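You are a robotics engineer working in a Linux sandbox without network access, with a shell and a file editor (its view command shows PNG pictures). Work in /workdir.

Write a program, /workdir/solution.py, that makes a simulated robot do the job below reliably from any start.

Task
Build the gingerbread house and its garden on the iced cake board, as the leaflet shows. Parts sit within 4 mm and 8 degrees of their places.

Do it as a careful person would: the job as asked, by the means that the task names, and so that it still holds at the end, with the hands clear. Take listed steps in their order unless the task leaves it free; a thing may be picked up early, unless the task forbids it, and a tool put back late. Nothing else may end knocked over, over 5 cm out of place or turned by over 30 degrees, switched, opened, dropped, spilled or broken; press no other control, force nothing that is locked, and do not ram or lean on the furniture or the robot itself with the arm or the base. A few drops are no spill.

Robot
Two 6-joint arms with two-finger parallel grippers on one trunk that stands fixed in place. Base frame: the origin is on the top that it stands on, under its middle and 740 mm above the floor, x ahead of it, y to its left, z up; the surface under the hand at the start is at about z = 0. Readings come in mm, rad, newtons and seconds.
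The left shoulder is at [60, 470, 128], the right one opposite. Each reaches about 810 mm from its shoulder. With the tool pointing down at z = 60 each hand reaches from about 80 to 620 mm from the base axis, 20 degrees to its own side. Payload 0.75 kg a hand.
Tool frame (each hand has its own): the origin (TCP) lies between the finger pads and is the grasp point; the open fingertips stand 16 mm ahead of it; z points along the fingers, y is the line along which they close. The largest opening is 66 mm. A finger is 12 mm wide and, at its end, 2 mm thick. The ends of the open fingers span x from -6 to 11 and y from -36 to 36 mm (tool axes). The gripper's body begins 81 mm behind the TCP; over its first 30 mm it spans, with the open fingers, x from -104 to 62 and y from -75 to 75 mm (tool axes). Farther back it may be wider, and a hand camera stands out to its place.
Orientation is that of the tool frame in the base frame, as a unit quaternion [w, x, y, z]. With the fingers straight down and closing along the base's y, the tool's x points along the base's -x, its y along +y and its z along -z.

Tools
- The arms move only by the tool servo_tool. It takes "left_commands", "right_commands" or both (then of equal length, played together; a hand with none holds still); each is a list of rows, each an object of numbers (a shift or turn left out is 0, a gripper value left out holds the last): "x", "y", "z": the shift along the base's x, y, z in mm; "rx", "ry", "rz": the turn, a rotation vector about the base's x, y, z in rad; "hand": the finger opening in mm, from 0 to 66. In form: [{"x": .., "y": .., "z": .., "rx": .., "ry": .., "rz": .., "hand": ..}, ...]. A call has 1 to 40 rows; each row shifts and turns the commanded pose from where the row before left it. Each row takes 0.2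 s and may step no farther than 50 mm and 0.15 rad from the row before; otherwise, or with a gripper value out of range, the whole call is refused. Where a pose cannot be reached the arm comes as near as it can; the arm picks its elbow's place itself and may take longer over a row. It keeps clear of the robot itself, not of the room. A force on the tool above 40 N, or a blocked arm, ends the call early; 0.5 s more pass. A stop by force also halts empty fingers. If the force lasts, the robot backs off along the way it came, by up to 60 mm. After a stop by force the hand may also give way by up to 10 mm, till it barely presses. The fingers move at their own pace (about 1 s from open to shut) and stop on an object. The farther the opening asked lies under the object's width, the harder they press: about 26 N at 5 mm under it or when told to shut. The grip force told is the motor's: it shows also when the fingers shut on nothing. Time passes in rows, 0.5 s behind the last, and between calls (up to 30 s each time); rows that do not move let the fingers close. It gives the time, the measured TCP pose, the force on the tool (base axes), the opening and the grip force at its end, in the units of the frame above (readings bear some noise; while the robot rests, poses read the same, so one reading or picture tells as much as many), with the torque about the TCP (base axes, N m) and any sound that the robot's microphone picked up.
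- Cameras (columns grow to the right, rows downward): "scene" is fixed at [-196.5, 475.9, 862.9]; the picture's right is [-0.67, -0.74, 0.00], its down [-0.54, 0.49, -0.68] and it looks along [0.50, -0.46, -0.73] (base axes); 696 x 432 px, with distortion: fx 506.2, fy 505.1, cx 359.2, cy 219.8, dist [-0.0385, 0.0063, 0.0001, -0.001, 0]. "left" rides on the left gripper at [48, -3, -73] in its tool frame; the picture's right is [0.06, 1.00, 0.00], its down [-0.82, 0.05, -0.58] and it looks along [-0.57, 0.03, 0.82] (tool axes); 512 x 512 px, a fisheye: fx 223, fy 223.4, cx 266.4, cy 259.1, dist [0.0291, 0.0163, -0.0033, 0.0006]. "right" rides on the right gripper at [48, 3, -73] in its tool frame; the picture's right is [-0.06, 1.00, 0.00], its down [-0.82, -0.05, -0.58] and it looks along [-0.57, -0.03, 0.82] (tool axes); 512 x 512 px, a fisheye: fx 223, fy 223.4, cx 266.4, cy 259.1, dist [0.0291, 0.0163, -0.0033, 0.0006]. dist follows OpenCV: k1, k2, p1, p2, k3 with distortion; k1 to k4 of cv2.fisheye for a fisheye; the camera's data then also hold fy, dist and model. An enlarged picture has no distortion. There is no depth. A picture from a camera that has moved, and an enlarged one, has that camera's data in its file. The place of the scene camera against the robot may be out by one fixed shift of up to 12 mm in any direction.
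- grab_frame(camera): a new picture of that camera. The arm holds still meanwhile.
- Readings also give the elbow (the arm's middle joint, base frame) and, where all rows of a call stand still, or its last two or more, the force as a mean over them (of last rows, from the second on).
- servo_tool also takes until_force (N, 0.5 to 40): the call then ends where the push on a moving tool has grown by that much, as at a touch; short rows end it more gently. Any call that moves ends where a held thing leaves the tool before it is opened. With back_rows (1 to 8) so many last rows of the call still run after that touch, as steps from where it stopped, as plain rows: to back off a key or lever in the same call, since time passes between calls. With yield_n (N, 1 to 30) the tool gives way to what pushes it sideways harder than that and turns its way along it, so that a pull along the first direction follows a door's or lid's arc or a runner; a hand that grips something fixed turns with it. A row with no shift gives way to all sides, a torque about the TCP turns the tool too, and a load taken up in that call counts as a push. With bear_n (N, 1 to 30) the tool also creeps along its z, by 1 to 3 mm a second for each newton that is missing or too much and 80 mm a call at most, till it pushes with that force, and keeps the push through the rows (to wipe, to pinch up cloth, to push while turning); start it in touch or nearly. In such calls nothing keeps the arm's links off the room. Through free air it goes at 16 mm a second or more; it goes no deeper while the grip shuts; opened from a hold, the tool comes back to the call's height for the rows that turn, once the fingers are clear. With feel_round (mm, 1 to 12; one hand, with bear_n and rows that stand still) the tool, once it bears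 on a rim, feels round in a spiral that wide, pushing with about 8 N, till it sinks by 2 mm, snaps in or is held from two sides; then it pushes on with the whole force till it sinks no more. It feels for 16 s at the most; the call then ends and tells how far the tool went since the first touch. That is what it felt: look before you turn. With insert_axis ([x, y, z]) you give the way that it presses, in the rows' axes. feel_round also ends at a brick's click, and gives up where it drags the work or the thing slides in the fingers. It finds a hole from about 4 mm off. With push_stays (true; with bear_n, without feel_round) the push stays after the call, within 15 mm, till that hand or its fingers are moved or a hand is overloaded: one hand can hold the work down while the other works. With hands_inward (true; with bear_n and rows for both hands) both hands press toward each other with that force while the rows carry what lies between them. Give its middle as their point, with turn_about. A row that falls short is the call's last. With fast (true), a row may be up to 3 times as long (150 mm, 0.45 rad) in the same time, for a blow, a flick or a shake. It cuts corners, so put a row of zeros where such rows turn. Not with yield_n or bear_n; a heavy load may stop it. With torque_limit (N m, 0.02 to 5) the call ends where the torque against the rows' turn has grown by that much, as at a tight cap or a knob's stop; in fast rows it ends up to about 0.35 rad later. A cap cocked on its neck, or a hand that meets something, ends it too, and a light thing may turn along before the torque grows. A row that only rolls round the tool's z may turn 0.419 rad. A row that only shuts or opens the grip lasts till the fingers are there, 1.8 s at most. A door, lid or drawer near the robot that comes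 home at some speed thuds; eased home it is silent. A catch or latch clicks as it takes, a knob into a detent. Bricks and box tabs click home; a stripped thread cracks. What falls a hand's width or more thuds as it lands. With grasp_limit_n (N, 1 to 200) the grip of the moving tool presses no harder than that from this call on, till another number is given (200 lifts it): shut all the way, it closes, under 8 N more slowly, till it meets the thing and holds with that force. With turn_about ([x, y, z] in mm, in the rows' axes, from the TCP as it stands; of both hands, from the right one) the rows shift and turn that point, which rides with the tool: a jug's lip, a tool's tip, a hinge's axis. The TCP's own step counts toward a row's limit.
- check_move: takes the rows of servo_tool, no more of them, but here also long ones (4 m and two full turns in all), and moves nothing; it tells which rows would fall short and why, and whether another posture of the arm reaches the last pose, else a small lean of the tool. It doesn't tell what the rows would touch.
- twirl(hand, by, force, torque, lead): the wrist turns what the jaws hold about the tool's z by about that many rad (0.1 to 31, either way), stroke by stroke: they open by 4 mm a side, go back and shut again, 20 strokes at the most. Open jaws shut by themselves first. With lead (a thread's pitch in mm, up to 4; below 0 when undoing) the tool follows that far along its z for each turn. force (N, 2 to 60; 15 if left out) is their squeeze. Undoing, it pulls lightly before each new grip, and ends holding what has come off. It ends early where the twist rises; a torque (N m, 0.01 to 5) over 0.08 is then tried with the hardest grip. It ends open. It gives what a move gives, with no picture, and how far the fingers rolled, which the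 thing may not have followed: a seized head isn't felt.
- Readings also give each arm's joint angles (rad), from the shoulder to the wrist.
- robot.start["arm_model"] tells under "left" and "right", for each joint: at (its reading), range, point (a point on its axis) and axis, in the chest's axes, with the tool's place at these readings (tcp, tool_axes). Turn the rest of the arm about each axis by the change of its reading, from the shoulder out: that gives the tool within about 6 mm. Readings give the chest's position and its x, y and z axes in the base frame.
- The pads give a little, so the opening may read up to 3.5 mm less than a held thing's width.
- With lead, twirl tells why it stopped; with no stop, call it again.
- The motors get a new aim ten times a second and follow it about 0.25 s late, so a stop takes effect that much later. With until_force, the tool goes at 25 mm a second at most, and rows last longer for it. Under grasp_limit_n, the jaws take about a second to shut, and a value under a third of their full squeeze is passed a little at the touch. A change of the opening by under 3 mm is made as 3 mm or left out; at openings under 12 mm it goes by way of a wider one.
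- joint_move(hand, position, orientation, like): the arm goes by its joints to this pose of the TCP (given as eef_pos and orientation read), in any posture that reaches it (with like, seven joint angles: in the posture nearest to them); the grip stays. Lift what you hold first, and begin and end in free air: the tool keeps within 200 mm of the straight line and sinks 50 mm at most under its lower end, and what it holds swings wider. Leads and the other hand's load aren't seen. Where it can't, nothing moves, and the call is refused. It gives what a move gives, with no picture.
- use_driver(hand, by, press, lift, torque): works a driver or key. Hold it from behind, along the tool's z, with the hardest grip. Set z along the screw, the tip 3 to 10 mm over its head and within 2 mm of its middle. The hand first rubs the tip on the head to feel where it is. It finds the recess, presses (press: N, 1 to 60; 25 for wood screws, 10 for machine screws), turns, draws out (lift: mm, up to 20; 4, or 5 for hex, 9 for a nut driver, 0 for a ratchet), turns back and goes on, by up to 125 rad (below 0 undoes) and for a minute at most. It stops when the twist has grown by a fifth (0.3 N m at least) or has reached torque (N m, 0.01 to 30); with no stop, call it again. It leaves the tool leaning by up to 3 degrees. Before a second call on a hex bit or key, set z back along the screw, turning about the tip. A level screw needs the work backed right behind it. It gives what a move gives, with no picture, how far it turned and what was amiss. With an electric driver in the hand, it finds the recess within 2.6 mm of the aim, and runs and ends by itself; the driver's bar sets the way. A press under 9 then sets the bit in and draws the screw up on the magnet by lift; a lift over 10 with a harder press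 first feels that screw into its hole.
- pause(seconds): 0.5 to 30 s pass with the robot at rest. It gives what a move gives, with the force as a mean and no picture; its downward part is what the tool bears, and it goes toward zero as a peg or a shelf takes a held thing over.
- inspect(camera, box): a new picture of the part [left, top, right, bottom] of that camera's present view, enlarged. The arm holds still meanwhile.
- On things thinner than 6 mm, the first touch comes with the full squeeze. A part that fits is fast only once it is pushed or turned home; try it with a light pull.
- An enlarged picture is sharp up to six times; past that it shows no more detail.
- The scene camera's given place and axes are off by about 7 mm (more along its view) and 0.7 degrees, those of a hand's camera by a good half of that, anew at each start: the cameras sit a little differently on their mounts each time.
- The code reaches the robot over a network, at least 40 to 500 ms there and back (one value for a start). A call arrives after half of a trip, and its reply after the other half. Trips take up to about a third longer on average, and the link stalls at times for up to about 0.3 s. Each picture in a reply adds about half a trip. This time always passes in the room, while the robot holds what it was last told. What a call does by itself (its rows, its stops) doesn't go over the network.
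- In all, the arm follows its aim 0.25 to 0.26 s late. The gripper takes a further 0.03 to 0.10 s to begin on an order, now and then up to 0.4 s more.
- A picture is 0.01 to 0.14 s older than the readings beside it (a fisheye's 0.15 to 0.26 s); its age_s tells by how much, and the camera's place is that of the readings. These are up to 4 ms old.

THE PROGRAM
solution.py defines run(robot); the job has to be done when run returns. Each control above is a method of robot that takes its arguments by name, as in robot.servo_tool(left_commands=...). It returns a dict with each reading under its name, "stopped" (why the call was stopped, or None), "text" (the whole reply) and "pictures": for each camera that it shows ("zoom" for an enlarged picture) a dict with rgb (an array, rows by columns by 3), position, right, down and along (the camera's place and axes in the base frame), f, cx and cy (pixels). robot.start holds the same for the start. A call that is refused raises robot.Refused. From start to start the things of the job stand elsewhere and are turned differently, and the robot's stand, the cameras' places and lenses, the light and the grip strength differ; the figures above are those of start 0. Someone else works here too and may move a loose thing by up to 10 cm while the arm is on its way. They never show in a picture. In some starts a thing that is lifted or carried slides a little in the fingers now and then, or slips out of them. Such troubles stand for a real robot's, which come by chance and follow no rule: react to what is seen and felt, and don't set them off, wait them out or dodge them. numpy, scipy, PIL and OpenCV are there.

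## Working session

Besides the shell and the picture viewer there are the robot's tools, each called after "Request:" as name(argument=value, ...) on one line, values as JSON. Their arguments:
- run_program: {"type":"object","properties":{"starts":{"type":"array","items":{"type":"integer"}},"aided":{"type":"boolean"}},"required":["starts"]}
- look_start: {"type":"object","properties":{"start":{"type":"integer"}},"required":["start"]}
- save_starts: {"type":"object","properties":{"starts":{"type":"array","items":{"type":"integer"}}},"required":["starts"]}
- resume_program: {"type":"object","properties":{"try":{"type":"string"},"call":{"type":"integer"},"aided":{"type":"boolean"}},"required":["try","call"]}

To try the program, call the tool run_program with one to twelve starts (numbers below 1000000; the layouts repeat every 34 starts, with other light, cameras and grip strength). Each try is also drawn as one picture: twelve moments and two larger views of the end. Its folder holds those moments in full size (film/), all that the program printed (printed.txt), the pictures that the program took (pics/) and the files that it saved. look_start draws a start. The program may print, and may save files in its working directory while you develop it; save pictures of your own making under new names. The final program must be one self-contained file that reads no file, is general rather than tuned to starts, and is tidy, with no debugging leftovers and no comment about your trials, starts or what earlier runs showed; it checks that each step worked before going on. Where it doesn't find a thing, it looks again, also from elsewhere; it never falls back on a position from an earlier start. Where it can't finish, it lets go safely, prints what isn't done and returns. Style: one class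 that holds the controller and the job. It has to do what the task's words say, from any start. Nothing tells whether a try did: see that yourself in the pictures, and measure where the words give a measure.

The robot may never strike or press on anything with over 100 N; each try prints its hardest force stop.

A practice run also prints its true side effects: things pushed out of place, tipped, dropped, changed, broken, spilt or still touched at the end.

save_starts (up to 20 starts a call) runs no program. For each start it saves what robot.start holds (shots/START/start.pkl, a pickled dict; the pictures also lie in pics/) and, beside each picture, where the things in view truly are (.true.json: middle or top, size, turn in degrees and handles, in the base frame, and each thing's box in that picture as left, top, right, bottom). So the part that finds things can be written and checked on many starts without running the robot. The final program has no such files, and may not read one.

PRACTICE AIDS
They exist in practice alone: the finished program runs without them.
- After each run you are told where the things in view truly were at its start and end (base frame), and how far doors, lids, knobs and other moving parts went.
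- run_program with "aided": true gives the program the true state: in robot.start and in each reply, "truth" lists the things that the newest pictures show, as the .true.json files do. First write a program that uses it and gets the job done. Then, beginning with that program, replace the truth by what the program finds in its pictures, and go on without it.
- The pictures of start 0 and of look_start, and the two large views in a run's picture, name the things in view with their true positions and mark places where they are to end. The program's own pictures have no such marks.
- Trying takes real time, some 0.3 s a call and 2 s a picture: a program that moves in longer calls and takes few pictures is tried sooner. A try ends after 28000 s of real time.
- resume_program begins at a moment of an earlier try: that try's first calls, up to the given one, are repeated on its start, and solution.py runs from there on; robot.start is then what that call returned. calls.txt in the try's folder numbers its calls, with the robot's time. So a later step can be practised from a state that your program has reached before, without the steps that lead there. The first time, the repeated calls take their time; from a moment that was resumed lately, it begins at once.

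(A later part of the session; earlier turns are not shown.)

```bash
cd /workdir; cat src/geo.py src/kit.py
```

```text
import numpy as np
import cv2
from types import SimpleNamespace as Record
from scipy.linalg import block_diag
from scipy.sparse.csgraph import dijkstra
from scipy.spatial import ConvexHull
from scipy.spatial.distance import cdist
from scipy.spatial.transform import Rotation


def changed(record, **changes):
    return Record(**{**vars(record), **changes})


# ---------------------------------------------------------------- poses

def unit(v):
    v = np.asarray(v, float)
    return v / np.maximum(np.linalg.norm(v, axis=-1, keepdims=True), 1e-12)


def turn(vector):
    """Rotation matrix of a rotation vector."""
    return cv2.Rodrigues(np.asarray(vector, float).reshape(3, 1))[0]


def turn_vector(matrix):
    return Rotation.from_matrix(matrix[:3, :3]).as_rotvec()


def pose(x=0.0, y=0.0, z=0.0, yaw=0.0, pitch=0.0, roll=0.0):
    """A shift in mm and turns in degrees about z, then the new y, then the new x."""
    T = np.eye(4)
    T[:3, :3] = Rotation.from_euler('ZYX', [yaw, pitch, roll], degrees=True).as_matrix()
    T[:3, 3] = x, y, z
    return T


def frame(position, axes):
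    T = np.eye(4)
    T[:3, :3], T[:3, 3] = axes, position
    return T


def inverse(T):
    return frame(-T[:3, :3].T @ T[:3, 3], T[:3, :3].T)


def carry(T, points):
    return np.asarray(points, float) @ T[:3, :3].T + T[:3, 3]


def nudged(T, step):
    """T shifted by step[:3] and turned about its origin by step[3:], both in the outer axes."""
    return frame(T[:3, 3] + step[:3], turn(step[3:]) @ T[:3, :3])


def gap(A, B):
    """The step that nudges A to B."""
    return np.r_[B[:3, 3] - A[:3, 3], turn_vector(B[:3, :3] @ A[:3, :3].T)]


def heading(T):
    return np.degrees(np.arctan2(T[1, 0], T[0, 0]))


def spread(*values):
    """Standard deviations of a pose: three in mm and three in degrees (or one of each)."""
    values = np.repeat(values, 6 // len(values)).astype(float)
    return np.r_[values[:3], np.radians(values[3:])]


# ---------------------------------------------------------------- solids

def solid(*groups):
    """A rigid body from groups of (colour, list of point sets); each point set spans a convex piece."""
    pieces, edges = [], []
    for colour, clouds in groups:
        for cloud in clouds:
            cloud = np.asarray(cloud, float)
            hull = ConvexHull(cloud)
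            planes = hull.equations[np.unique(hull.equations.round(4) + 0.0, axis=0, return_index=True)[1]]
            middle = (cloud.min(0) + cloud.max(0)) / 2
            for face, corners in enumerate(hull.simplices):
                for k, other in enumerate(hull.neighbors[face]):
                    a, b = hull.equations[face, :3], hull.equations[other, :3]
                    if other > face and a @ b < 0.9999:
                        edges.append((*cloud[np.delete(corners, k)], a, b, [len(pieces)] * 3))
            pieces.append((planes, middle, np.linalg.norm(cloud - middle, axis=1).max(), colour, cloud))
    planes = np.tile([0.0, 0.0, 0.0, -1.0], (len(pieces), max(len(p[0]) for p in pieces), 1))
    for k, piece in enumerate(pieces):
        planes[k, :len(piece[0])] = piece[0]
    edges = np.array(edges)
    dots = [np.linspace(a, b, int(min(np.linalg.norm(b - a) / 4, 40)) + 2) for a, b in edges[:, :2]]
    clouds = [p[4] for p in pieces]
    lows, highs = np.array([c.min(0) for c in clouds]), np.array([c.max(0) for c in clouds])
    return Record(planes=planes, middles=np.array([p[1] for p in pieces]), radii=np.array([p[2] for p in pieces]),
                  colours=np.array([p[3] for p in pieces]), clouds=clouds, corners=np.vstack(clouds),
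                  edges=edges[:, :4], owners=edges[:, 4, 0].astype(int), lows=lows, highs=highs,
                  dots=np.unique(np.vstack(dots).round(1), axis=0), middle=(lows.min(0) + highs.max(0)) / 2,
                  half=(highs.max(0) - lows.min(0)) / 2)


def squashed(body, share, axis, point):
    """A body that is pressed to a share of its size along an axis, about a point."""
    return solid(*[(colour, [cloud - (1 - share) * np.outer((cloud - point) @ axis, axis)])
                   for colour, cloud in zip(body.colours, body.clouds)])


def placed(body, T):
    return Record(body=body, T=T)


def plate(outline, thickness, y=0.0):
    """A convex outline in x and z, made thick along y."""
    return np.array([(x, y + side * thickness / 2, z) for x, z in outline for side in (-1, 1)], float)


def block(xs, ys, zs):
    return np.array([(x, y, z) for x in xs for y in ys for z in zs], float)


def lathe(rings, x=0.0, y=0.0, sides=20):
    """A round piece about the z axis from (radius, height) pairs."""
    angles = np.arange(sides) * 2 * np.pi / sides
    return np.array([(x + r * np.cos(a), y + r * np.sin(a), z) for r, z in rings for a in angles])


def mirrored(clouds):
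    return [np.asarray(cloud, float) * [side, 1, 1] for cloud in clouds for side in (1, -1)]


def cast(body, T, origin, rays):
    """Distance along each unit ray to the body at pose T (inf where it misses), and the piece that it meets."""
    start, rays = (origin - T[:3, 3]) @ T[:3, :3], rays @ T[:3, :3]
    offsets = body.middles - start
    along = rays @ offsets.T
    ray, piece = np.nonzero(((offsets ** 2).sum(1) - along ** 2 < body.radii ** 2) & (along > -body.radii))
    depth, met = np.full(len(rays), np.inf), np.zeros(len(rays), int)
    if len(ray):
        height = (body.planes[:, :, :3] @ start + body.planes[:, :, 3])[piece]
        rate = np.einsum('npk,nk->np', body.planes[piece, :, :3], rays[ray])
        rate[rate == 0] = 1e-12
        crossing = -height / rate
        enter = np.where(rate < 0, crossing, 0.0).max(1).clip(0)
        hit = np.nonzero(enter < np.where(rate > 0, crossing, np.inf).min(1))[0]
        hit = hit[np.argsort(-enter[hit])]
        depth[ray[hit]], met[ray[hit]] = enter[hit], piece[hit]
    return depth, met


def distances(body, points, limit):
    """About how far points in the body's frame lie outside of it, up to limit; below zero within it."""
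    result = np.full(len(points), float(limit))
    near = np.nonzero((np.abs(points - body.middle) < body.half + limit).all(1))[0]
    boxes = np.maximum(body.lows - points[near, None], points[near, None] - body.highs).max(-1)
    point, piece = np.nonzero(boxes < limit)
    heights = np.einsum('npk,nk->np', body.planes[piece, :, :3], points[near[point]]) + body.planes[piece, :, 3]
    np.minimum.at(result, near[point], np.maximum(heights.max(1), boxes[point, piece]))
    return result


def clearance(group, others, limit=12.0, floor=0.0):
    """The least distance between two groups of things, up to limit; the search ends below floor."""
    for a in group:
        back = inverse(a.T)
        for b in others:
            T = back @ b.T
            apart, spans = carry(T, b.body.middle) - a.body.middle, np.abs(T[:3, :3])
            if (np.abs(apart) < a.body.half + spans @ b.body.half + limit).all() and \
                    (np.abs(apart @ T[:3, :3]) < b.body.half + a.body.half @ spans + limit).all():
                limit = distances(a.body, carry(T, b.body.dots), limit).min()
                if limit >= floor:
                    limit = distances(b.body, carry(inverse(T), a.body.dots), limit).min()
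                if limit < floor:
                    return limit
    return limit


def rim(body, T, eye, step):
    """Points on the outlines of the body's pieces as seen from eye; step is their spacing as an angle.

    Gives the points, the outward directions (both in the body's frame) and their pieces."""
    eye = (eye - T[:3, 3]) @ T[:3, :3]
    a, b, first, second = body.edges.transpose(1, 0, 2)
    sight = unit((a + b) / 2 - eye)
    on = np.nonzero((first * sight).sum(1) * (second * sight).sum(1) < 0)[0]
    size = np.linalg.norm(np.cross(unit(a[on] - eye), unit(b[on] - eye)), axis=1) / step
    counts = np.floor(size + (on * 0.618) % 1).astype(int)
    edge = np.repeat(on, counts)
    share = (np.arange(len(edge)) - np.repeat(np.cumsum(counts) - counts, counts) + 0.5) / np.repeat(counts, counts)
    points = a[edge] + share[:, None] * (b - a)[edge]
    out = unit(np.cross((b - a)[edge], points - eye))
    out *= np.sign((out * (first + second)[edge]).sum(1))[:, None]
    return points, out, body.owners[edge]


# ---------------------------------------------------------------- cameras

def project(view, points):
    """Pixels of points that are given in the camera's frame."""
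    x, y, z = np.moveaxis(points, -1, 0)
    k = view.dist
    if view.model == 'fisheye':
        r = np.maximum(np.hypot(x, y), 1e-9)
        t = np.arctan2(r, z)
        t2 = np.minimum(t * t, 2.5)
        scale = t * (1 + t2 * (k[0] + t2 * (k[1] + t2 * (k[2] + t2 * k[3])))) / r
        x, y = x * scale, y * scale
    else:
        z = np.maximum(z, 1e-3)
        x, y = x / z, y / z
        if view.model == 'radial':
            r2 = np.minimum(x * x + y * y, 2.0)
            scale = 1 + r2 * (k[0] + r2 * (k[1] + r2 * k[4]))
            x, y = (x * scale + 2 * k[2] * x * y + k[3] * (r2 + 2 * x * x),
                    y * scale + 2 * k[3] * x * y + k[2] * (r2 + 2 * y * y))
    return np.stack([view.f * x + view.cx, view.fy * y + view.cy], -1)


def unproject(view, pixels):
    """Unit rays of pixels, in the camera's frame."""
    pixels = np.asarray(pixels, float).reshape(-1, 1, 2)
    K = np.array([[view.f, 0, view.cx], [0, view.fy, view.cy], [0, 0, 1]])
    undo = cv2.fisheye.undistortPoints if view.model == 'fisheye' else cv2.undistortPoints
    return unit(np.c_[undo(pixels, K, view.dist)[:, 0], np.ones(len(pixels))])


def sample(image, pixels):
    """The image's values at pixels, interpolated; NaN outside of it."""
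    flat = np.clip(pixels, -9, 9999).reshape(-1, 2).astype(np.float32)
    count = len(flat)
    flat = np.vstack([flat, np.zeros((1024 - count % 1024, 2), np.float32)]).reshape(-1, 1024, 2)
    values = cv2.remap(image, flat, None, cv2.INTER_LINEAR, borderMode=cv2.BORDER_CONSTANT, borderValue=(np.nan,) * 4)
    return values.reshape((-1,) + image.shape[2:])[:count].reshape(pixels.shape[:-1] + image.shape[2:])
from vision import *
from arm import *

# ---------------------------------------------------------------- the gripper

PINCH = np.array([3.2, 0.0, 10.0])
FINGERS = [solid((BLACK, [np.r_[block((-1.8, 8.2), (-0.1, 1.6), [15]), block((-18.3, 17), (4.5, 21.6), [-30])] * flip]),
                 (OTHER, [np.r_[block((-18, 17), (5, 21), [-29]), block((-30, 31), (3, 27), (-41, -54)),
                                block((-21, 21), (4, 26), [-75])] * flip])) for flip in ([1, 1, 1], [1, -1, 1])]
PALM = solid((OTHER, [block((-24, 24), (-75, 75), (-75, -102)), block((24, 60), (-13, 13), (-72, -100)),
                      block((-104, -30), (-26, 26), (-91, -140)), block((-38, 38), (-38, 38), (-102, -240))]))
FOREARM_BODY = solid((OTHER, [block((-40, 300), (-42, 42), (-38, 38))]))
ROOM = placed(solid((OTHER, [block((-200, 700), (-700, 700), (-40, 0)), lathe([(62, 0), (62, 75)], sides=8),
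                             np.r_[lathe([(34, 0)], 12, sides=8), lathe([(34, 700)], -112, sides=8)],
                             plate([(470, 0), (700, 0), (700, 420)], 800, -50),
                             block((-200, 700), (-640, -578), (0, 700))]
                     + [block(xs, (y - half, y + half), (0, top)) for y in (470, -470)
                        for xs, half, top in (((-60, 160), 105, 100), ((0, 120), 60, 300))])), np.eye(4))

# ---------------------------------------------------------------- the kit, in mm
# A biscuit's frame lies in the middle of its foot, with x along it and z up. A roof's frame lies under it.

THICK, ICING, TRAY = 6.65, 14.0, 10.0
SOCKET = solid((OTHER, [lathe([(10, -TRAY), (10, 16)], sides=12)]))


def biscuits(*outlines):
    return [plate(outline, THICK) for outline in outlines]


def oblong(left, right, low, high):
    return [(left, low), (right, low), (right, high), (left, high)]


def gable_body(doorway):
    sides = biscuits(oblong(36, 44, 0, 30.2), [(44, 0), (58, 0), (58, 50), (50.9, 57.1), (44, 64)],
                     [(50.9, 57.1), (58.7, 63.5), (64.3, 57.7), (58, 50)])
    sides += biscuits(oblong(13, 36, 0, doorway)) if doorway else []
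    middle = biscuits([(-36, doorway), (36, doorway), (36, 72), (0, 108), (-36, 72)])
    pane = plate(oblong(-9.5, 9.5, 57, 77) if doorway else oblong(-15, 15, 31, 62), THICK + 0.1)
    return solid((GINGER, mirrored(sides) + middle), (OTHER, [pane]))


def notched(half, height, notch, depth, flare):
    """A slab with two notches in its foot, where it crosses the gables."""
    inner, outer = 40 - notch, 40 + notch
    ends = biscuits([(outer + flare[0], 0), (half, 0), (half, depth), (outer, depth), (outer, flare[1])])
    middle = [(side * x, z) for x, z in ((inner - flare[0], 0), (inner, flare[1]), (inner, depth)) for side in (1, -1)]
    return mirrored(ends) + biscuits(middle, oblong(-half, half, depth, height))


def tree_body(split):
    sides = biscuits([(4.2, 0), (26.7, 0), (14.6, 24.2), (4.2, 24.2)],
                     [(4.2, 24.2), (21.6, 24.2), (9.5, 47.2), (4.2, 47.2)])
    if split:
        sides += biscuits([(4.2, 47.2), (15.6, 47.2), (6.9, 61.6), (4.2, 61.6)])
        return solid((GREEN, mirrored(sides) + biscuits(oblong(-4.2, 4.2, 0, 31.6))))
    top = biscuits(oblong(-4.2, 4.2, 32.7, 47.2), [(-15.6, 47.2), (15.6, 47.2), (0, 73)])
    return solid((GREEN, mirrored(sides) + top))


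def cane_body():
    """Fourteen stripes up the stem and ten round the hook, white and red by turns."""
    def stripe(T, length):
        return carry(T, lathe([(3.9, -length / 2), (3.9, length / 2)], sides=12))

    stripes = [stripe(pose(z=z), 4) for z in range(2, 56, 4)]
    stripes += [stripe(pose(11, 0, 56, pitch=angle) @ pose(-10.83), 3.82) for angle in range(10, 200, 20)]
    return solid((RED, stripes[1::2]), (OTHER, stripes[::2]))


def board_body():
    def rail(x, y, yaw, offset, length):
        profile = [(0, 0), (4.25, 0), (4.25, 11.35), (3.75, 11.7), (1.5, 11.7), (0, 9.5)]
        return carry(pose(x, y, ICING, yaw) @ pose(offset), plate(profile, length))

    def rails(x, y, yaw, length):
        return [rail(x, y, yaw + side, 4.23, length) for side in (90, -90)]

    def stops(x, y, yaw, offset):
        return [rail(x, y, yaw + side, offset, 8.8) for side in (0, 180)]

    blue = rails(0, 85, 0, 61) + stops(0, 85, 0, 59.2) + stops(0, 5, 0, 59.2)
    blue += rails(-21, -25, 90, 16.7) + stops(-21, -25, 90, 13.1) + [lathe([(9, ICING), (9, ICING + 16.1)], 92, -40)]
    blue += mirrored(rails(24, 5, 0, 13) + rails(80, -98, 0, 46.9) + stops(80, -98, 0, 33.2)
                     + rails(102, 34.5, 90, 11.5) + rails(102, 65.5, 90, 11.5) + stops(102, 50, 90, 28.1)
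                     + [lathe([(10.5, ICING), (10.5, ICING + 16.2)], 26, -98)])
    path = [lathe([(7.15, ICING - 1), (7.15, ICING + 0.5)], x, -26 - 19 * k)
            for k, x in enumerate((-0.85, 4.35, 8.9, 5.7, -0.2))]
    return solid((BLUE, blue), (COCOA, path), (WHITE, [block((-138, 138), (-118, 118), (0, 10.5)),
                                                       block((-134, 134), (-114, 114), (1, ICING))]))


def across(points, yaws, width, cost=0.0, roll=0.0, eye=-np.inf, spare=14.0, within=np.eye(4)):
    """Lines along which the fingers may close: through points of the frame within, along its y turned by each yaw.

    The fingers open by spare more than the width, and the hand's camera has to be higher than eye."""
    return [Record(T=within @ pose(*point, yaw, roll=roll), width=width, opening=min(width + spare, 66.0), cost=cost, eye=eye)
            for point in points for yaw in yaws]


def rim_to_rim(spots, width, cost, upright=False, **more):
    """Lines across a flat part at spots (x, z), along its x or upright; those near its faces serve when it lies flat."""
    return [line for y in (0, 3.4, -3.4)
            for line in across([(x, y, z) for x, z in spots], [0 if upright else 90], width, cost + abs(y), 90 * upright, **more)]


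def faces(body, step, to_biscuit=np.eye(4), cost=0.0):
    """Lines through a biscuit's faces, a little within its rim."""
    grid = block(np.arange(-9, 10) * step, [0], np.arange(1, 110, step))
    ring = carry(pose(roll=90), lathe([(1, 0)], sides=12))
    covered = [(distances(body, carry(to_biscuit, (grid[:, None] + radius * ring).reshape(-1, 3)), 1) < 0)
               .reshape(len(grid), -1).mean(1) for radius in (2.0, 5.5, 16.0)]
    return [across([point], [0], 7.0, cost + 4 * (1 - share), within=to_biscuit)[0]
            for point, core, share, wide in zip(grid, *covered) if core == 1 and share > 0.55 and wide < 1]


def rack(length):
    return solid((OTHER, [block((-length / 2, length / 2), (-8.5, 8.5), (-TRAY, 12))]))


def kind(body, lines, rests, holder=None, twin=True, far=None):
    """A sort of part: its body, where it can be pinched, how it can lie, what holds it upright, how it looks from afar."""
    size = np.prod(body.highs - body.lows, axis=1)
    rests = [pose(z=-carry(T, body.corners)[:, 2].min()) @ T for T in rests]
    colours = [colour for colour in dict.fromkeys((far or body).colours) if colour != OTHER]
    return Record(body=body, far=far or body, colours=colours, lines=lines, rests=rests, holder=holder, grasps=None, templates={},
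                  centre=size @ body.middles / size.sum(), twins=[pose(), pose(yaw=180)] if twin else [pose()])


def make_kinds():
    flat = [pose(), pose(roll=90)]
    roof_frame = pose(0, -41.7, THICK / 2, roll=-90)
    window, doorway, pointed, split = gable_body(0), gable_body(47.8), tree_body(False), tree_body(True)
    wall = solid((GINGER, notched(57.8, 59.5, 4.23, 30.5, (2, 1.5))))
    slab = (GINGER, [carry(roof_frame, piece) for piece in notched(57.6, 83.4, 4.83, 13.9, (1.9, 3.7))])
    roof = solid(slab, (RED, [lathe([(8.6, THICK), (8.6, 16.4), (6.55, 22.8)], sides=14)]))
    fence = solid((GINGER, biscuits(*[[(x, 0), (x + 16, 0), (x + 16, 25.5), (x + 8, 33.4), (x, 25.5)]
                                      for x in (-32, -16, 0, 16)])))
    arch = [(11.85 * np.cos(a), 31.2 + 12.15 * np.sin(a)) for a in np.linspace(0, np.pi, 9)]
    door = solid((COCOA, biscuits([(-11.85, 0), (11.85, 0)] + arch)))
    disc = lathe([(12.55, -3.4), (13.9, -2), (13.9, 2), (12.55, 3.4)], sides=24)
    lollipop = solid((YELLOW, [carry(pose(z=53.2, roll=90), disc)]), (WHITE, [lathe([(2.5, 0), (2.5, 40)], sides=10)]))
    chimney = solid((COCOA, mirrored([plate([(0, 13.2), (13.1, 0), (15.7, 0), (15.7, 34), (0, 34)], 21.6)])),
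                    (WHITE, [block((-16.35, 16.35), (-11.35, 11.35), (34, 36.9))]))
    prongs = rim_to_rim([(51, 42), (-51, 42)], 14, 3, spare=5)
    boughs = rim_to_rim([(0, 25)], 43, 3) + rim_to_rim([(0, 48)], 31, 4)
    legs = rim_to_rim([(35.5, 24), (-35.5, 24)], 45, 3)
    cane, round_about = cane_body(), range(0, 180, 30)
    gumdrop = across([(0, 0, 14)], round_about, 17.4, eye=55) + across([(0, 0, 16.5)], round_about, 17.4, 1, eye=55)
    eaves = rim_to_rim([(51.2, 6), (-51.2, 6)], 12.8, 6, spare=6, within=roof_frame)
    return {
        'window gable': kind(window, faces(window, 7) + prongs, flat, rack(62)),
        'doorway gable': kind(doorway, faces(doorway, 7) + prongs + legs, flat, rack(62)),
        'wall': kind(wall, faces(wall, 6.5) + rim_to_rim([(0, 30), (22, 30), (-22, 30)], 60, 3, True), flat, rack(62)),
        'door': kind(door, faces(door, 5) + rim_to_rim([(0, 15), (0, 26)], 24, 2), flat, rack(17)),
        'roof': kind(roof, gumdrop + eaves + faces(solid(slab), 12.5, roof_frame @ pose(z=6), 3),
                     [pose(), pose(roll=158), pose(roll=202)], twin=False),
        'chimney': kind(chimney, across([(0, 0, 24)], [0], 22) + across([(0, 0, 24)], [90], 32, 0.5)
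                        + across([(9, 0, 16), (-9, 0, 16)], [0], 22, 1), flat + [pose(pitch=90), pose(roll=180)]),
        'split-top tree': kind(split, faces(split, 4.5) + boughs, flat, rack(40)),
        'pointed tree': kind(pointed, faces(pointed, 4.5) + boughs, flat, rack(40)),
        'fence': kind(fence, faces(fence, 4) + rim_to_rim([(8, 17), (-8, 17)], 34, 3, True), flat, rack(47)),
        'lollipop': kind(lollipop, across([(0, 0, 53), (0, 0, 58)], [0], 7) + rim_to_rim([(0, 53)], 28, 2)
                         + across([(0, 0, 28)], round_about, 5, 2), [pose(), pose(roll=89)], SOCKET),
        'cane': kind(cane, across([(3.3, 0, 63.7), (11.1, 0, 67), (0, 0, 55)], [0], 8) + rim_to_rim([(0, 22), (0, 38)], 8, 2)
                     + across([(0, 0, 30), (0, 0, 45)], round_about, 8, 1.5), flat + [pose(roll=-90)], SOCKET,
                     twin=False, far=solid((STRIPED, cane.clouds)))}


def step(name, place, depth, lean=0.0):
    """A step of the leaflet: a part goes to a place on the board; it first touches depth before that.

    It comes from straight above, or from a way that leans by so many degrees toward the board's x."""
    return Record(name=name, place=place, depth=depth, up=pose(pitch=lean)[:3, 2])


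LEAFLET = ([step('window gable', pose(0, 85, ICING), 11.7), step('doorway gable', pose(0, 5, ICING), 11.7)]
           + [step('wall', pose(x, 45, ICING, 90), 72.0) for x in (40, -40)]
           + [step('door', pose(-21, -25, ICING, 90), 11.7)]
           + [step('roof', pose(31.1 * s, 45, ICING + 77.1, 90 * s, roll=45), 14.2, -34 * s) for s in (1, -1)]
           + [step('chimney', pose(0, 67, ICING + 104.7), 8.0)]
           + [step('split-top tree', pose(x, 50, ICING, 90), 11.7) for x in (102, -102)]
           + [step('pointed tree', pose(x, 50, ICING), 61.8) for x in (102, -102)]
           + [step('fence', pose(x, -98, ICING), 11.7) for x in (80, -80)]
           + [step('lollipop', pose(92, -40, ICING), 16.2)]
           + [step('cane', pose(26 * s, -98, ICING, 90 - 90 * s), 16.2) for s in (1, -1)])
```

```bash
cd /workdir; sed -n 1,430p src/job.py
```

```text
from world import *
from plan import *
from find import *

# ---------------------------------------------------------------- the controller and the job

ROW_KEYS = ('x', 'y', 'z', 'rx', 'ry', 'rz')
DRIFT = spread(0.6, 0.2)
GRIP_FORCE, LIFT, ATTEMPTS = 16.0, 28 * UP, 6
SURVEYS = [[('left', 290, 290), ('right', 290, -290)], [('left', 300, 50), ('right', 260, -50)],
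           [('left', 170, 170), ('right', 170, -170)], [('left', 330, 400), ('right', 330, -400)]]
SAG, FRICTION = np.radians([[0, 1.1, 0.34, 0, 0, 0], [0.17, 0.97, 0.41, 0.21, 0.23, 0.22]])
BEARING = ('window gable', 'doorway gable', 'wall', 'roof', 'split-top tree')
PECKS = [(0, 0), (0, 0), (0, 0), (0, 0.6), (0.6, 0), (0, -0.6), (-0.6, 0), (0, 0)]
UNSEEN = placed(solid((OTHER, [block((60, 500), (-500, 500), (0, 122))])), np.eye(4))


def read_pose(reply, hand):
    w, x, y, z = reply[hand + '_orientation']
    return frame(reply[hand + '_eef_pos'], Rotation.from_quat([x, y, z, w]).as_matrix())


def friction_lag(hand, q, sliding):
    """About how far the joints' readings trail their commands; sliding runs from -1, backwards, to 1, forwards."""
    load = np.radians([0, loads(hand, q)[1] - 7, 0, 0, 0, 0])
    return SAG + 0.155 * load - 0.8 * sliding * (FRICTION + 0.085 * load)


def matching(sort, T, place):
    """A place, taken the way round that is nearest to a part's pose T."""
    return min((place @ twin for twin in sort.twins), key=lambda goal: np.linalg.norm(gap(T, goal)[3:]))


def misfit(sort, T, place):
    """How far a part at T lies from a place, in mm and degrees."""
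    goal = matching(sort, T, place)
    return np.linalg.norm(carry(T - goal, sort.body.middle)), np.degrees(np.linalg.norm(gap(T, goal)[3:]))


def sits(part, place):
    """Whether a part on the board is in its place, with something to spare."""
    mm, degrees = misfit(part.sort, part.local, place)
    return mm < 3.3 and degrees < 6.5


def has_slipped(hand):
    return hand.load is not None and hand.width < hand.grasp.width - 4.5


class Builder:
    """Builds the gingerbread house and its garden with both arms, guided by the two hand cameras."""

    def __init__(self, robot):
        self.robot = robot
        self.kinds = make_kinds()
        self.belief = Record(P=np.zeros((0, 0)), nodes=[], views=[])
        self.hands = {name: self.new_hand(name) for name in SIDE}
        self.board = add_node(self.belief, None, np.eye(4), spread(1, 1), name='board', body=board_body(), found=False,
                              doubted=False)
        names = [step.name for step in LEAFLET]
        self.parts = [add_node(self.belief, None, np.eye(4), spread(1, 1), name=name, sort=self.kinds[name],
                               body=self.kinds[name].body, found=False, goal=None, rise=LIFT, doubts=0) for name in names]
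        self.holders, self.hazards, self.shunned = [], [ROOM, UNSEEN], []

    def new_hand(self, name):
        belief, read = self.belief, read_pose(self.robot.start, name)
        mount = inverse(read) @ as_view(self.robot.start['pictures'][name]).read
        doubt = np.radians([2.5] * 6 + [0.1, 0.3, 0.6, 0.6])
        arm = add_node(belief, None, np.zeros(10), doubt, hand=name, q=backward(name, read))
        tool = add_node(belief, arm, np.eye(4), DRIFT)
        return Record(name=name, arm=arm, tool=tool, mount=mount, camera=add_node(belief, tool, mount, spread(3, 0.3)),
                      fingers=[add_node(belief, tool, pose(y=33 * s), body=b) for s, b in zip((1, -1), FINGERS)],
                      width=66.0, load=None, grasp=None, tint=None, command=None, aim=arm.q,
                      sliding=np.zeros(6), close_in=False, shut=False)

    def other(self, hand):
        return self.hands[OTHER_HAND[hand.name]]

    def holder_of(self, part):
        return next((hand for hand in self.hands.values() if hand.load is part), None)

    # ------------------------------------------------------------ where things are

    def joints(self, name, T):
        """The joint readings at which a hand's tool is truly at the poses T."""
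        hand = self.hands[name]
        q = backward(name, T @ inverse(hand.tool.local))
        return q - (error_shares(name, q) @ hand.arm.local if q.ndim == 1 else hand.arm.local[:6])

    def tool_at(self, hand, q):
        """The tool's true pose at the joint readings q."""
        return forward(hand.name, q + error_shares(hand.name, q) @ hand.arm.local) @ hand.tool.local

    def bodies(self, hand, q=None):
        """The gripper, the forearm and the load of a hand, as they are or at other joint readings."""
        frames = links(hand.name, (hand.arm.q if q is None else q) + hand.arm.local[:6])
        T = hand.tool.T if q is None else frames[6]
        load = [placed(hand.load.body, T @ hand.load.local)] if hand.load else []
        return hand_at(T, hand.width) + [placed(FOREARM_BODY, frames[2])] + load

    def standing(self, but=None):
        """All that stands on the table."""
        held = [hand.load for hand in self.hands.values()]
        return self.holders + [thing for thing in [self.board] + self.parts
                               if thing.found and not any(thing is other for other in held + [but])]

    def set_down(self, thing, T, sigma):
        """Takes a thing to stand at T on the table, whatever was believed of it before."""
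        thing.parent, thing.local, thing.found = None, T, True
        loosen(self.belief, thing, sigma, keep=0)
        settle(self.belief)

    def lose(self, part):
        """Takes a part to have gone astray, somewhere near where it last was."""
        self.set_down(part, part.T, spread(5, 5))
        part.found = False

    def obstacles(self, hand):
        return self.hazards + self.standing() + self.bodies(self.other(hand))

    def in_sight(self, hand):
        """All that a hand's camera may see."""
        other = self.other(hand)
        loads_held = [each.load for each in (hand, other) if each.load]
        return self.standing() + loads_held + hand.fingers + self.bodies(other)[:4]

    # ------------------------------------------------------------ moving

    def note(self, reply, moved):
        """Follows the hands to their poses as read; what was known of a reading's own error fades with the way gone."""
        for hand in self.hands.values():
            q = backward(hand.name, read_pose(reply, hand.name))
            keep = np.exp(-np.linalg.norm(q - hand.arm.q) / 0.35 - (0.03 if hand is moved else 0.005))
            hand.arm.q, hand.tool.local = q, nudged(np.eye(4), keep * gap(np.eye(4), hand.tool.local))
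            loosen(self.belief, hand.tool, DRIFT * np.sqrt(1 - keep ** 2), keep=keep)
            hand.width = reply[hand.name + '_width']
            for finger, side in zip(hand.fingers, (1, -1)):
                finger.local = pose(y=side * hand.width / 2)
        settle(self.belief)

    def take_command(self, hand):
        """Sets the arm's commanded pose, which all rows build on, to a known one that leaves the arm where it is."""
        q = hand.arm.q - friction_lag(hand.name, hand.arm.q, 0)
        T = forward(hand.name, q)
        x, y, z, w = Rotation.from_matrix(T[:3, :3]).as_quat().tolist()
        reply = self.robot.joint_move(hand=hand.name, position=T[:3, 3].tolist(), orientation=[w, x, y, z],
                                      like=np.insert(q, 2, 0).tolist())
        self.note(reply, hand)
        hand.command, hand.aim, hand.sliding = T, hand.arm.q, np.zeros(6)

    def send(self, hand, rows, **options):
        reply = self.robot.servo_tool(**{hand.name + '_commands': rows}, **options)
        self.note(reply, hand)
        self.say('text', [line for line in reply['text'].split('\n') if line.split(':')[0] not in reply]) #DEV
        if reply['stopped'] or 'out of reach' in reply['text']:
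            for each in self.hands.values():
                each.command, each.aim = None, each.arm.q
            loosen(self.belief, self.board, spread(3, 3, 0, 0, 0, 1))
            raise RuntimeError('a move was stopped: %s' % (reply['stopped'] or 'out of reach'))
        if any(has_slipped(each) for each in self.hands.values()):
            raise RuntimeError('a part has slipped out of the fingers')

    def drive(self, hand, postures):
        """Leads the joints' readings through postures, one a row, with commands that make up for most of the friction.

        Rows are rounded as the robot takes them, so that its commanded pose stays known."""
        if hand.command is None:
            self.take_command(hand)
        rows = []
        for q in postures:
            hand.sliding = np.clip(hand.sliding + (q - hand.aim) / (0.15 * FRICTION), -1, 1)
            command = forward(hand.name, q - friction_lag(hand.name, q, hand.sliding))
            step = gap(hand.command, command)
            count = int(max(np.linalg.norm(step[:3]) / 48, np.linalg.norm(step[3:]) / 0.145)) + 1
            step, hand.aim = np.r_[(step[:3] / count).round(1), (step[3:] / count).round(4)], q
            rows += [dict(zip(ROW_KEYS, step.tolist()))] * count
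            hand.command = nudged(hand.command, count * step)
        rows.append({'x': 0.0})
        for k in range(0, len(rows), 40):
            self.send(hand, rows[k:k + 40])

    def leg(self, hand, start, end, pace):
        """Postures from start to end, up to pace mm apart, that slow down toward both."""
        length = np.abs((end - start) * JOINT_LEVERS * [1, 1, 1, 1.2, 1.1, 2.4]).max()
        count = int(1.5 * length / pace) + 2
        return [start + (end - start) * (3 - 2 * t) * t * t for t in np.linspace(0, 1, count + 1)[1:]]

    def way_to(self, hand, q, margin=14.0, detours=0):
        return find_way(hand.name, hand.aim, q, lambda at: self.bodies(hand, at), self.obstacles(hand), margin, detours)

    def follow(self, hand, way):
        self.say('way', hand.name, len(way), np.degrees(way[-1]).round()) #DEV
        self.drive(hand, [at for a, b in zip([hand.aim] + way, way) for at in self.leg(hand, a, b, 36)])

    def travel(self, hand, q):
        """Goes to a posture by a way that keeps clear of everything; a hand that is hemmed in first goes straight up."""
        for _ in range(4):
            way, higher = self.way_to(hand, q) or self.way_to(hand, q, 5.0, 12), raised(hand.tool.T, 35)
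            if way:
                return self.follow(hand, way)
            if clearance(self.bodies(hand), self.obstacles(hand), 8) >= 8 or leeway(self.joints(hand.name, higher)) < -4:
                break
            self.slide(hand, higher, 6)
        raise RuntimeError('no free way for the %s hand' % hand.name)

    def slide(self, hand, T, pace):
        """Moves the tool along a straight line."""
        start = self.tool_at(hand, hand.aim)
        step = gap(start, T)
        count = int(max(np.linalg.norm(step[:3]), 150 * np.linalg.norm(step[3:])) / pace) + 1
        self.drive(hand, [self.joints(hand.name, nudged(start, step * (k + 1) / count)) for k in range(count)])

    def steer(self, hand, T, point, way):
        """A short move along way that also makes up for how far a point on the tool lies aside of its place at T."""
        tilt = gap(hand.tool.T, T)[3:]
        tilt *= 0.7 * max(0.0, 1 - 0.005 / max(np.linalg.norm(tilt), 1e-9))
        miss = carry(T, point) - carry(hand.tool.T, point)
        start = self.tool_at(hand, hand.aim) @ pose(*point)
        step = np.r_[0.8 * miss + 0.2 * way * (miss @ way), tilt]
        self.slide(hand, nudged(start, step) @ pose(*-point), 3)

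    def approach(self, hand, T, point, way, tolerance):
        """Comes to T along way in ever shorter steps, till a point on the tool lies within tolerance sideways.

        Gives False where something is in the way."""
        due, lost = None, 0.0
        for _ in range(16):
            miss = carry(T, point) - carry(hand.tool.T, point)
            ahead = miss @ way
            aside = np.linalg.norm(miss - ahead * way)
            lost = 0.0 if due is None else max(0.0, lost + ahead - due)
            self.say('  app %.2f lost %.1f' % (ahead, lost), (miss - ahead * way).round(2), np.degrees(gap(hand.tool.T, T)[3:]).round(2), self.robot.last.get(hand.name + '_ft_force')) #DEV
            if -2 < ahead < 1.5 and aside < tolerance or lost > 6:
                break
            left = 0.45 * ahead - 0.5 if ahead > -0.7 else 7
            due = left + 0.4 * abs(ahead - left)
            self.steer(hand, pose(*-left * way) @ T, point, way)
        return lost <= 6

    def push(self, hand, T, point, way, stride=3):
        """Goes on along way toward T in short steps, with a point on the tool in line; gives False if it is held up."""
        ahead, lost = carry(T - hand.tool.T, point) @ way, 0.0
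        for _ in range(60):
            if lost > stride or ahead < stride / 3:
                break
            self.steer(hand, raised(T, stride - ahead, way), point, way)
            before, ahead = ahead, carry(T - hand.tool.T, point) @ way
            lost = max(0.0, lost + stride / 1.5 - 1.5 * (before - ahead))
            miss = carry(T - hand.tool.T, point) #DEV
            self.say('  down lost %.1f h %.1f' % (lost, ahead), (miss - way * ahead).round(2), np.degrees(gap(hand.tool.T, T)[3:]).round(2), self.robot.last.get(hand.name + '_ft_force')) #DEV
        return ahead < stride / 3

    def relax(self, hand):
        """Takes back whatever the arm presses with, so that it stays where it is by friction alone."""
        hand.aim, hand.sliding = hand.arm.q, np.zeros(6)
        self.drive(hand, [hand.aim])

    def grip(self, hand, width):
        hand.shut = width == 0
        self.send(hand, [{'hand': float(width)}, {'x': 0.0}], grasp_limit_n=GRIP_FORCE)

    def rest(self, hand):
        if np.abs(hand.aim - REST[hand.name]).max() > 0.05:
            self.travel(hand, REST[hand.name])

    # ------------------------------------------------------------ looking

    def picture(self, hand, points=None):
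        """A picture of a hand's camera, enlarged round some points if they fill only a part of it."""
        box = None
        if points is not None:
            local = carry(inverse(hand.camera.T), points)
            pixels = project(as_view(self.robot.start['pictures'][hand.name]), local)
            half = np.clip(np.ptp(pixels, axis=0).max() / 2 + 10, 44, 150)
            middle = np.clip((pixels.min(0) + pixels.max(0)) / 2, half, 512 - half)
            box = np.r_[middle - half, middle + half].round().astype(int).tolist() if half < 150 else None
        if box:
            shot = self.robot.inspect(camera=hand.name, box=box)['pictures']['zoom']
        else:
            shot = self.robot.grab_frame(camera=hand.name)['pictures'][hand.name]
        view = as_view(shot, white_of(shot['rgb']) if hand.tint is None else hand.tint)
        view.camera, view.hand = hand.camera, hand
        self.belief.views = [old for old in self.belief.views if old.hand is not hand] + [view]
        settle(self.belief)
        return view

    def measure(self, views, *things, least=0.4):
        """Finds things in the views, near where they are believed to be, and takes that in; gives the fit, or 0."""
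        pairs = [(view, thing, self.in_sight(view.hand)) for view in views for thing in things]
        step, quality = search(self.belief, pairs)
        before = things[0].T #DEV
        lines = [] #DEV
        if quality >= least:
            shift(self.belief, step)
            lines = refine(self.belief, pairs, step)
        self.seen(views, things[0], quality, lines, before) #DEV
        return quality if quality >= least else 0.0

    def spot(self, hands, part, views=None):
        """Measures a part in close views; where it does not fit well there, it is also sought more widely."""
        views, before = views or self.close_views(hands, part), remember(self.belief)
        near = self.measure(views, part)
        if near < 0.6:
            nearby = remember(self.belief)
            recall(self.belief, before)
            if self.seek(hands, part) > near + 0.05:
                return True
            recall(self.belief, nearby)
        return near > 0

    def seek(self, hands, part):
        """Measures a part that may have tipped, or swung round between the fingers or on its foot; gives the fit, or 0."""
        holder = self.holder_of(part)
        views = [self.picture(hand, carry(part.T, part.body.middle) + block(*[(-55, 55)] * 3)) for hand in hands]
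        swings = [part.local]
        if holder:
            swings += [pose(*PINCH, pitch=angle) @ pose(*-PINCH) @ part.local for angle in range(20, 360, 20)]
        elif part.T[2, 2] > 0.9 and (part.parent is None or part.sort.holder is SOCKET):
            swings += [part.local @ pose(yaw=angle) for angle in range(20, 360 // len(part.sort.twins), 20)]
        fits = [search(*self.trial(views, part, part.T @ inverse(part.local) @ local, spread(3, 7)), 300)[1] for local in swings]
        if max(fits) > max(fits[0] + 0.1, 0.55):
            part.local = swings[np.argmax(fits)]
        if holder:
            self.doubt_grip(holder, spread(5, 0.3, 5, 2, 15, 2))
        else:
            loosen(self.belief, part, spread(3, 3, 3, 7, 7, 7))
            settle(self.belief)
        if not self.measure(views, part):
            return 0.0
        loosen(self.belief, part, spread(0.7, 1.5))
        return self.measure(self.close_views(hands, part), part)

    def trial(self, views, part, T, sigma):
        """A belief of its own about a copy of a part at T, and the pairs by which to search for that copy in some views."""
        trial, copy = on_trial(part.body, T, sigma)
        return trial, [(pinned(view), copy, [copy if thing is part else thing for thing in self.in_sight(view.hand)])
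                       for view in views]

    def check_way_round(self, hands, part):
        """Makes sure by the hands' last pictures that a part whose two ends differ does not lie the other way round."""
        if len(part.sort.twins) == 1:
            votes, count = np.sum([lead(view, part, part.T @ pose(yaw=180), self.in_sight(view.hand))
                                   for view in self.belief.views if any(view.hand is hand for hand in hands)], axis=0)
            self.say('  round %.0f of %d' % (votes, count)) #DEV
            if votes > 8 + 0.25 * count:
                part.local = part.local @ pose(yaw=180)
                settle(self.belief)
                raise RuntimeError('the %s lies the other way round' % part.name)

    def close_views(self, hands, part, more=()):
        """Pictures of a part, and of more points; a hand that holds it finds out how far it gives between the fingers."""
        views = [self.picture(hand, np.vstack([self.around(part), *more])) for hand in hands]
        for hand, view in zip(hands, views):
            if hand.load is part:
                axis, middle = part.local[1, :3], carry(inverse(part.local), PINCH)
                share = min((hand.width + 1) / hand.grasp.width, 1.0)
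                trial, (pair,) = self.trial([view], part, part.T, spread(1.5, 2))
                for reach in (7, 4):
                    pair[1].body = squashed(part.sort.body, share, axis, middle)
                    shift(trial, search(trial, [pair], 300)[0])
                    share = min(share * (1 + widening(find_edges(outline(*pair), reach), axis, 0.4 / hand.grasp.width)), 1.0)
                part.body = squashed(part.sort.body, share, axis, middle)
                self.say('  squash %.3f width %.1f of %.1f' % (share, hand.width, hand.grasp.width)) #DEV
        return views

    def point_camera(self, hand, eye, marks, slants=(20, 8), keep_off=(), roll=None):
        """Takes a hand's camera to eye, facing some marks, if it gets there freely; its last joint may be asked to be near roll."""
        marks = np.atleast_2d(marks)
        tools = sighting(eye, marks.mean(0), hand.mount, slants)
        postures = self.joints(hand.name, tools)
        hidden = np.array([np.isfinite(first_met(hand_at(T, hand.width)[:2], eye, unit(marks - eye))[0]).mean() for T in tools])
        effort = np.abs(postures - hand.aim).sum(1) / 10 if roll is None else np.abs(postures[:, 5] - roll)
        for k in np.argsort((12 - leeway(postures)).clip(0) / 4 + tools[:, 2, 2] + effort + 6 * hidden)[:3]:
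            q = postures[k]
            if leeway(q) > 4 and hidden[k] < 0.2 and clearance(self.bodies(hand, q), self.obstacles(hand) + list(keep_off), 25, 25) >= 25:
                way = self.way_to(hand, q)
                if way:
                    self.follow(hand, way)
                    return True
        return False

    def watch(self, hand, marks, other=None, keep_off=(), but=None):
        """Takes a hand to a good place to look at marks from, if there is one; another hand may be looking already."""
        screens = self.standing(but) + self.bodies(self.other(hand))[:4]
        places = vantage_points(marks, screens, other)
        wider = np.r_[marks, marks.mean(0) + 1.3 * (marks - marks.mean(0))]
        return any(self.point_camera(hand, eye, wider, (14, 2), keep_off) for eye in places)

    def survey(self, hand, target):
        """Pictures of the table around a target, from above and from all sides that the hand gets to."""
        views = []
        for around, up in [(0, 90)] + [(angle, 58) for angle in range(0, 360, 60)]:
            if any(self.point_camera(hand, target + pose(yaw=around, pitch=-up - more)[:3, 0] * reach, target, (0, 10))
                   for more, reach in ((0, 340), (0, 290), (10, 320), (15, 270))):
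                views.append(fixed(self.picture(hand)))
        return views

    # ------------------------------------------------------------ getting ready

    def locate_board(self):
        """Looks for the board from above, from one place after another."""
        for name, x, y, z in (('left', 250, 130, 310), ('right', 250, -130, 310), ('left', 340, 40, 350), ('right', 200, -40, 350)):
            hand, board = self.hands[name], self.board
            self.rest(self.other(hand))
            if hand.load or not self.point_camera(hand, np.array([x, y, z]), (300, 0, 0)):
                continue
            view, before = self.picture(hand), remember(self.belief)
            for sigma in (10, 40) if board.found else ():
                loosen(self.belief, board, spread(sigma, sigma, 0, 0, 0, sigma / 4))
                if self.measure([view], board, least=0.5):
                    return
            known = board.found
            self.set_down(board, find_board([fixed(view)], board.body), spread(15, 15, 0.5, 0.2, 0.2, 5))
            if self.measure([view], board, least=0.5):
                return
            board.found = known
            recall(self.belief, before)
        raise RuntimeError('the board is not to be seen')

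    def calibrate(self, hand):
        """Looks at the board and at the fingers from several postures, which shows the arm's and the camera's errors."""
        self.rest(self.other(hand))
        good = 0
        for x, y, z, roll in [(250, 130, 290, 0), (230, 70, 265, 1), (340, 170, 255, -1), (230, 220, 285, 2),
                              (300, 80, 260, -2), (370, 240, 290, 1), (210, 130, 270, -1)]:
            eye = np.array([x, -SIDE[hand.name] * y, z])
            if not self.point_camera(hand, eye, carry(self.board.T, (0, 0, ICING)), (20,), roll=1.1 * roll):
                continue
            view = self.picture(hand)
            if not self.measure([view], self.board, least=0.5):
```

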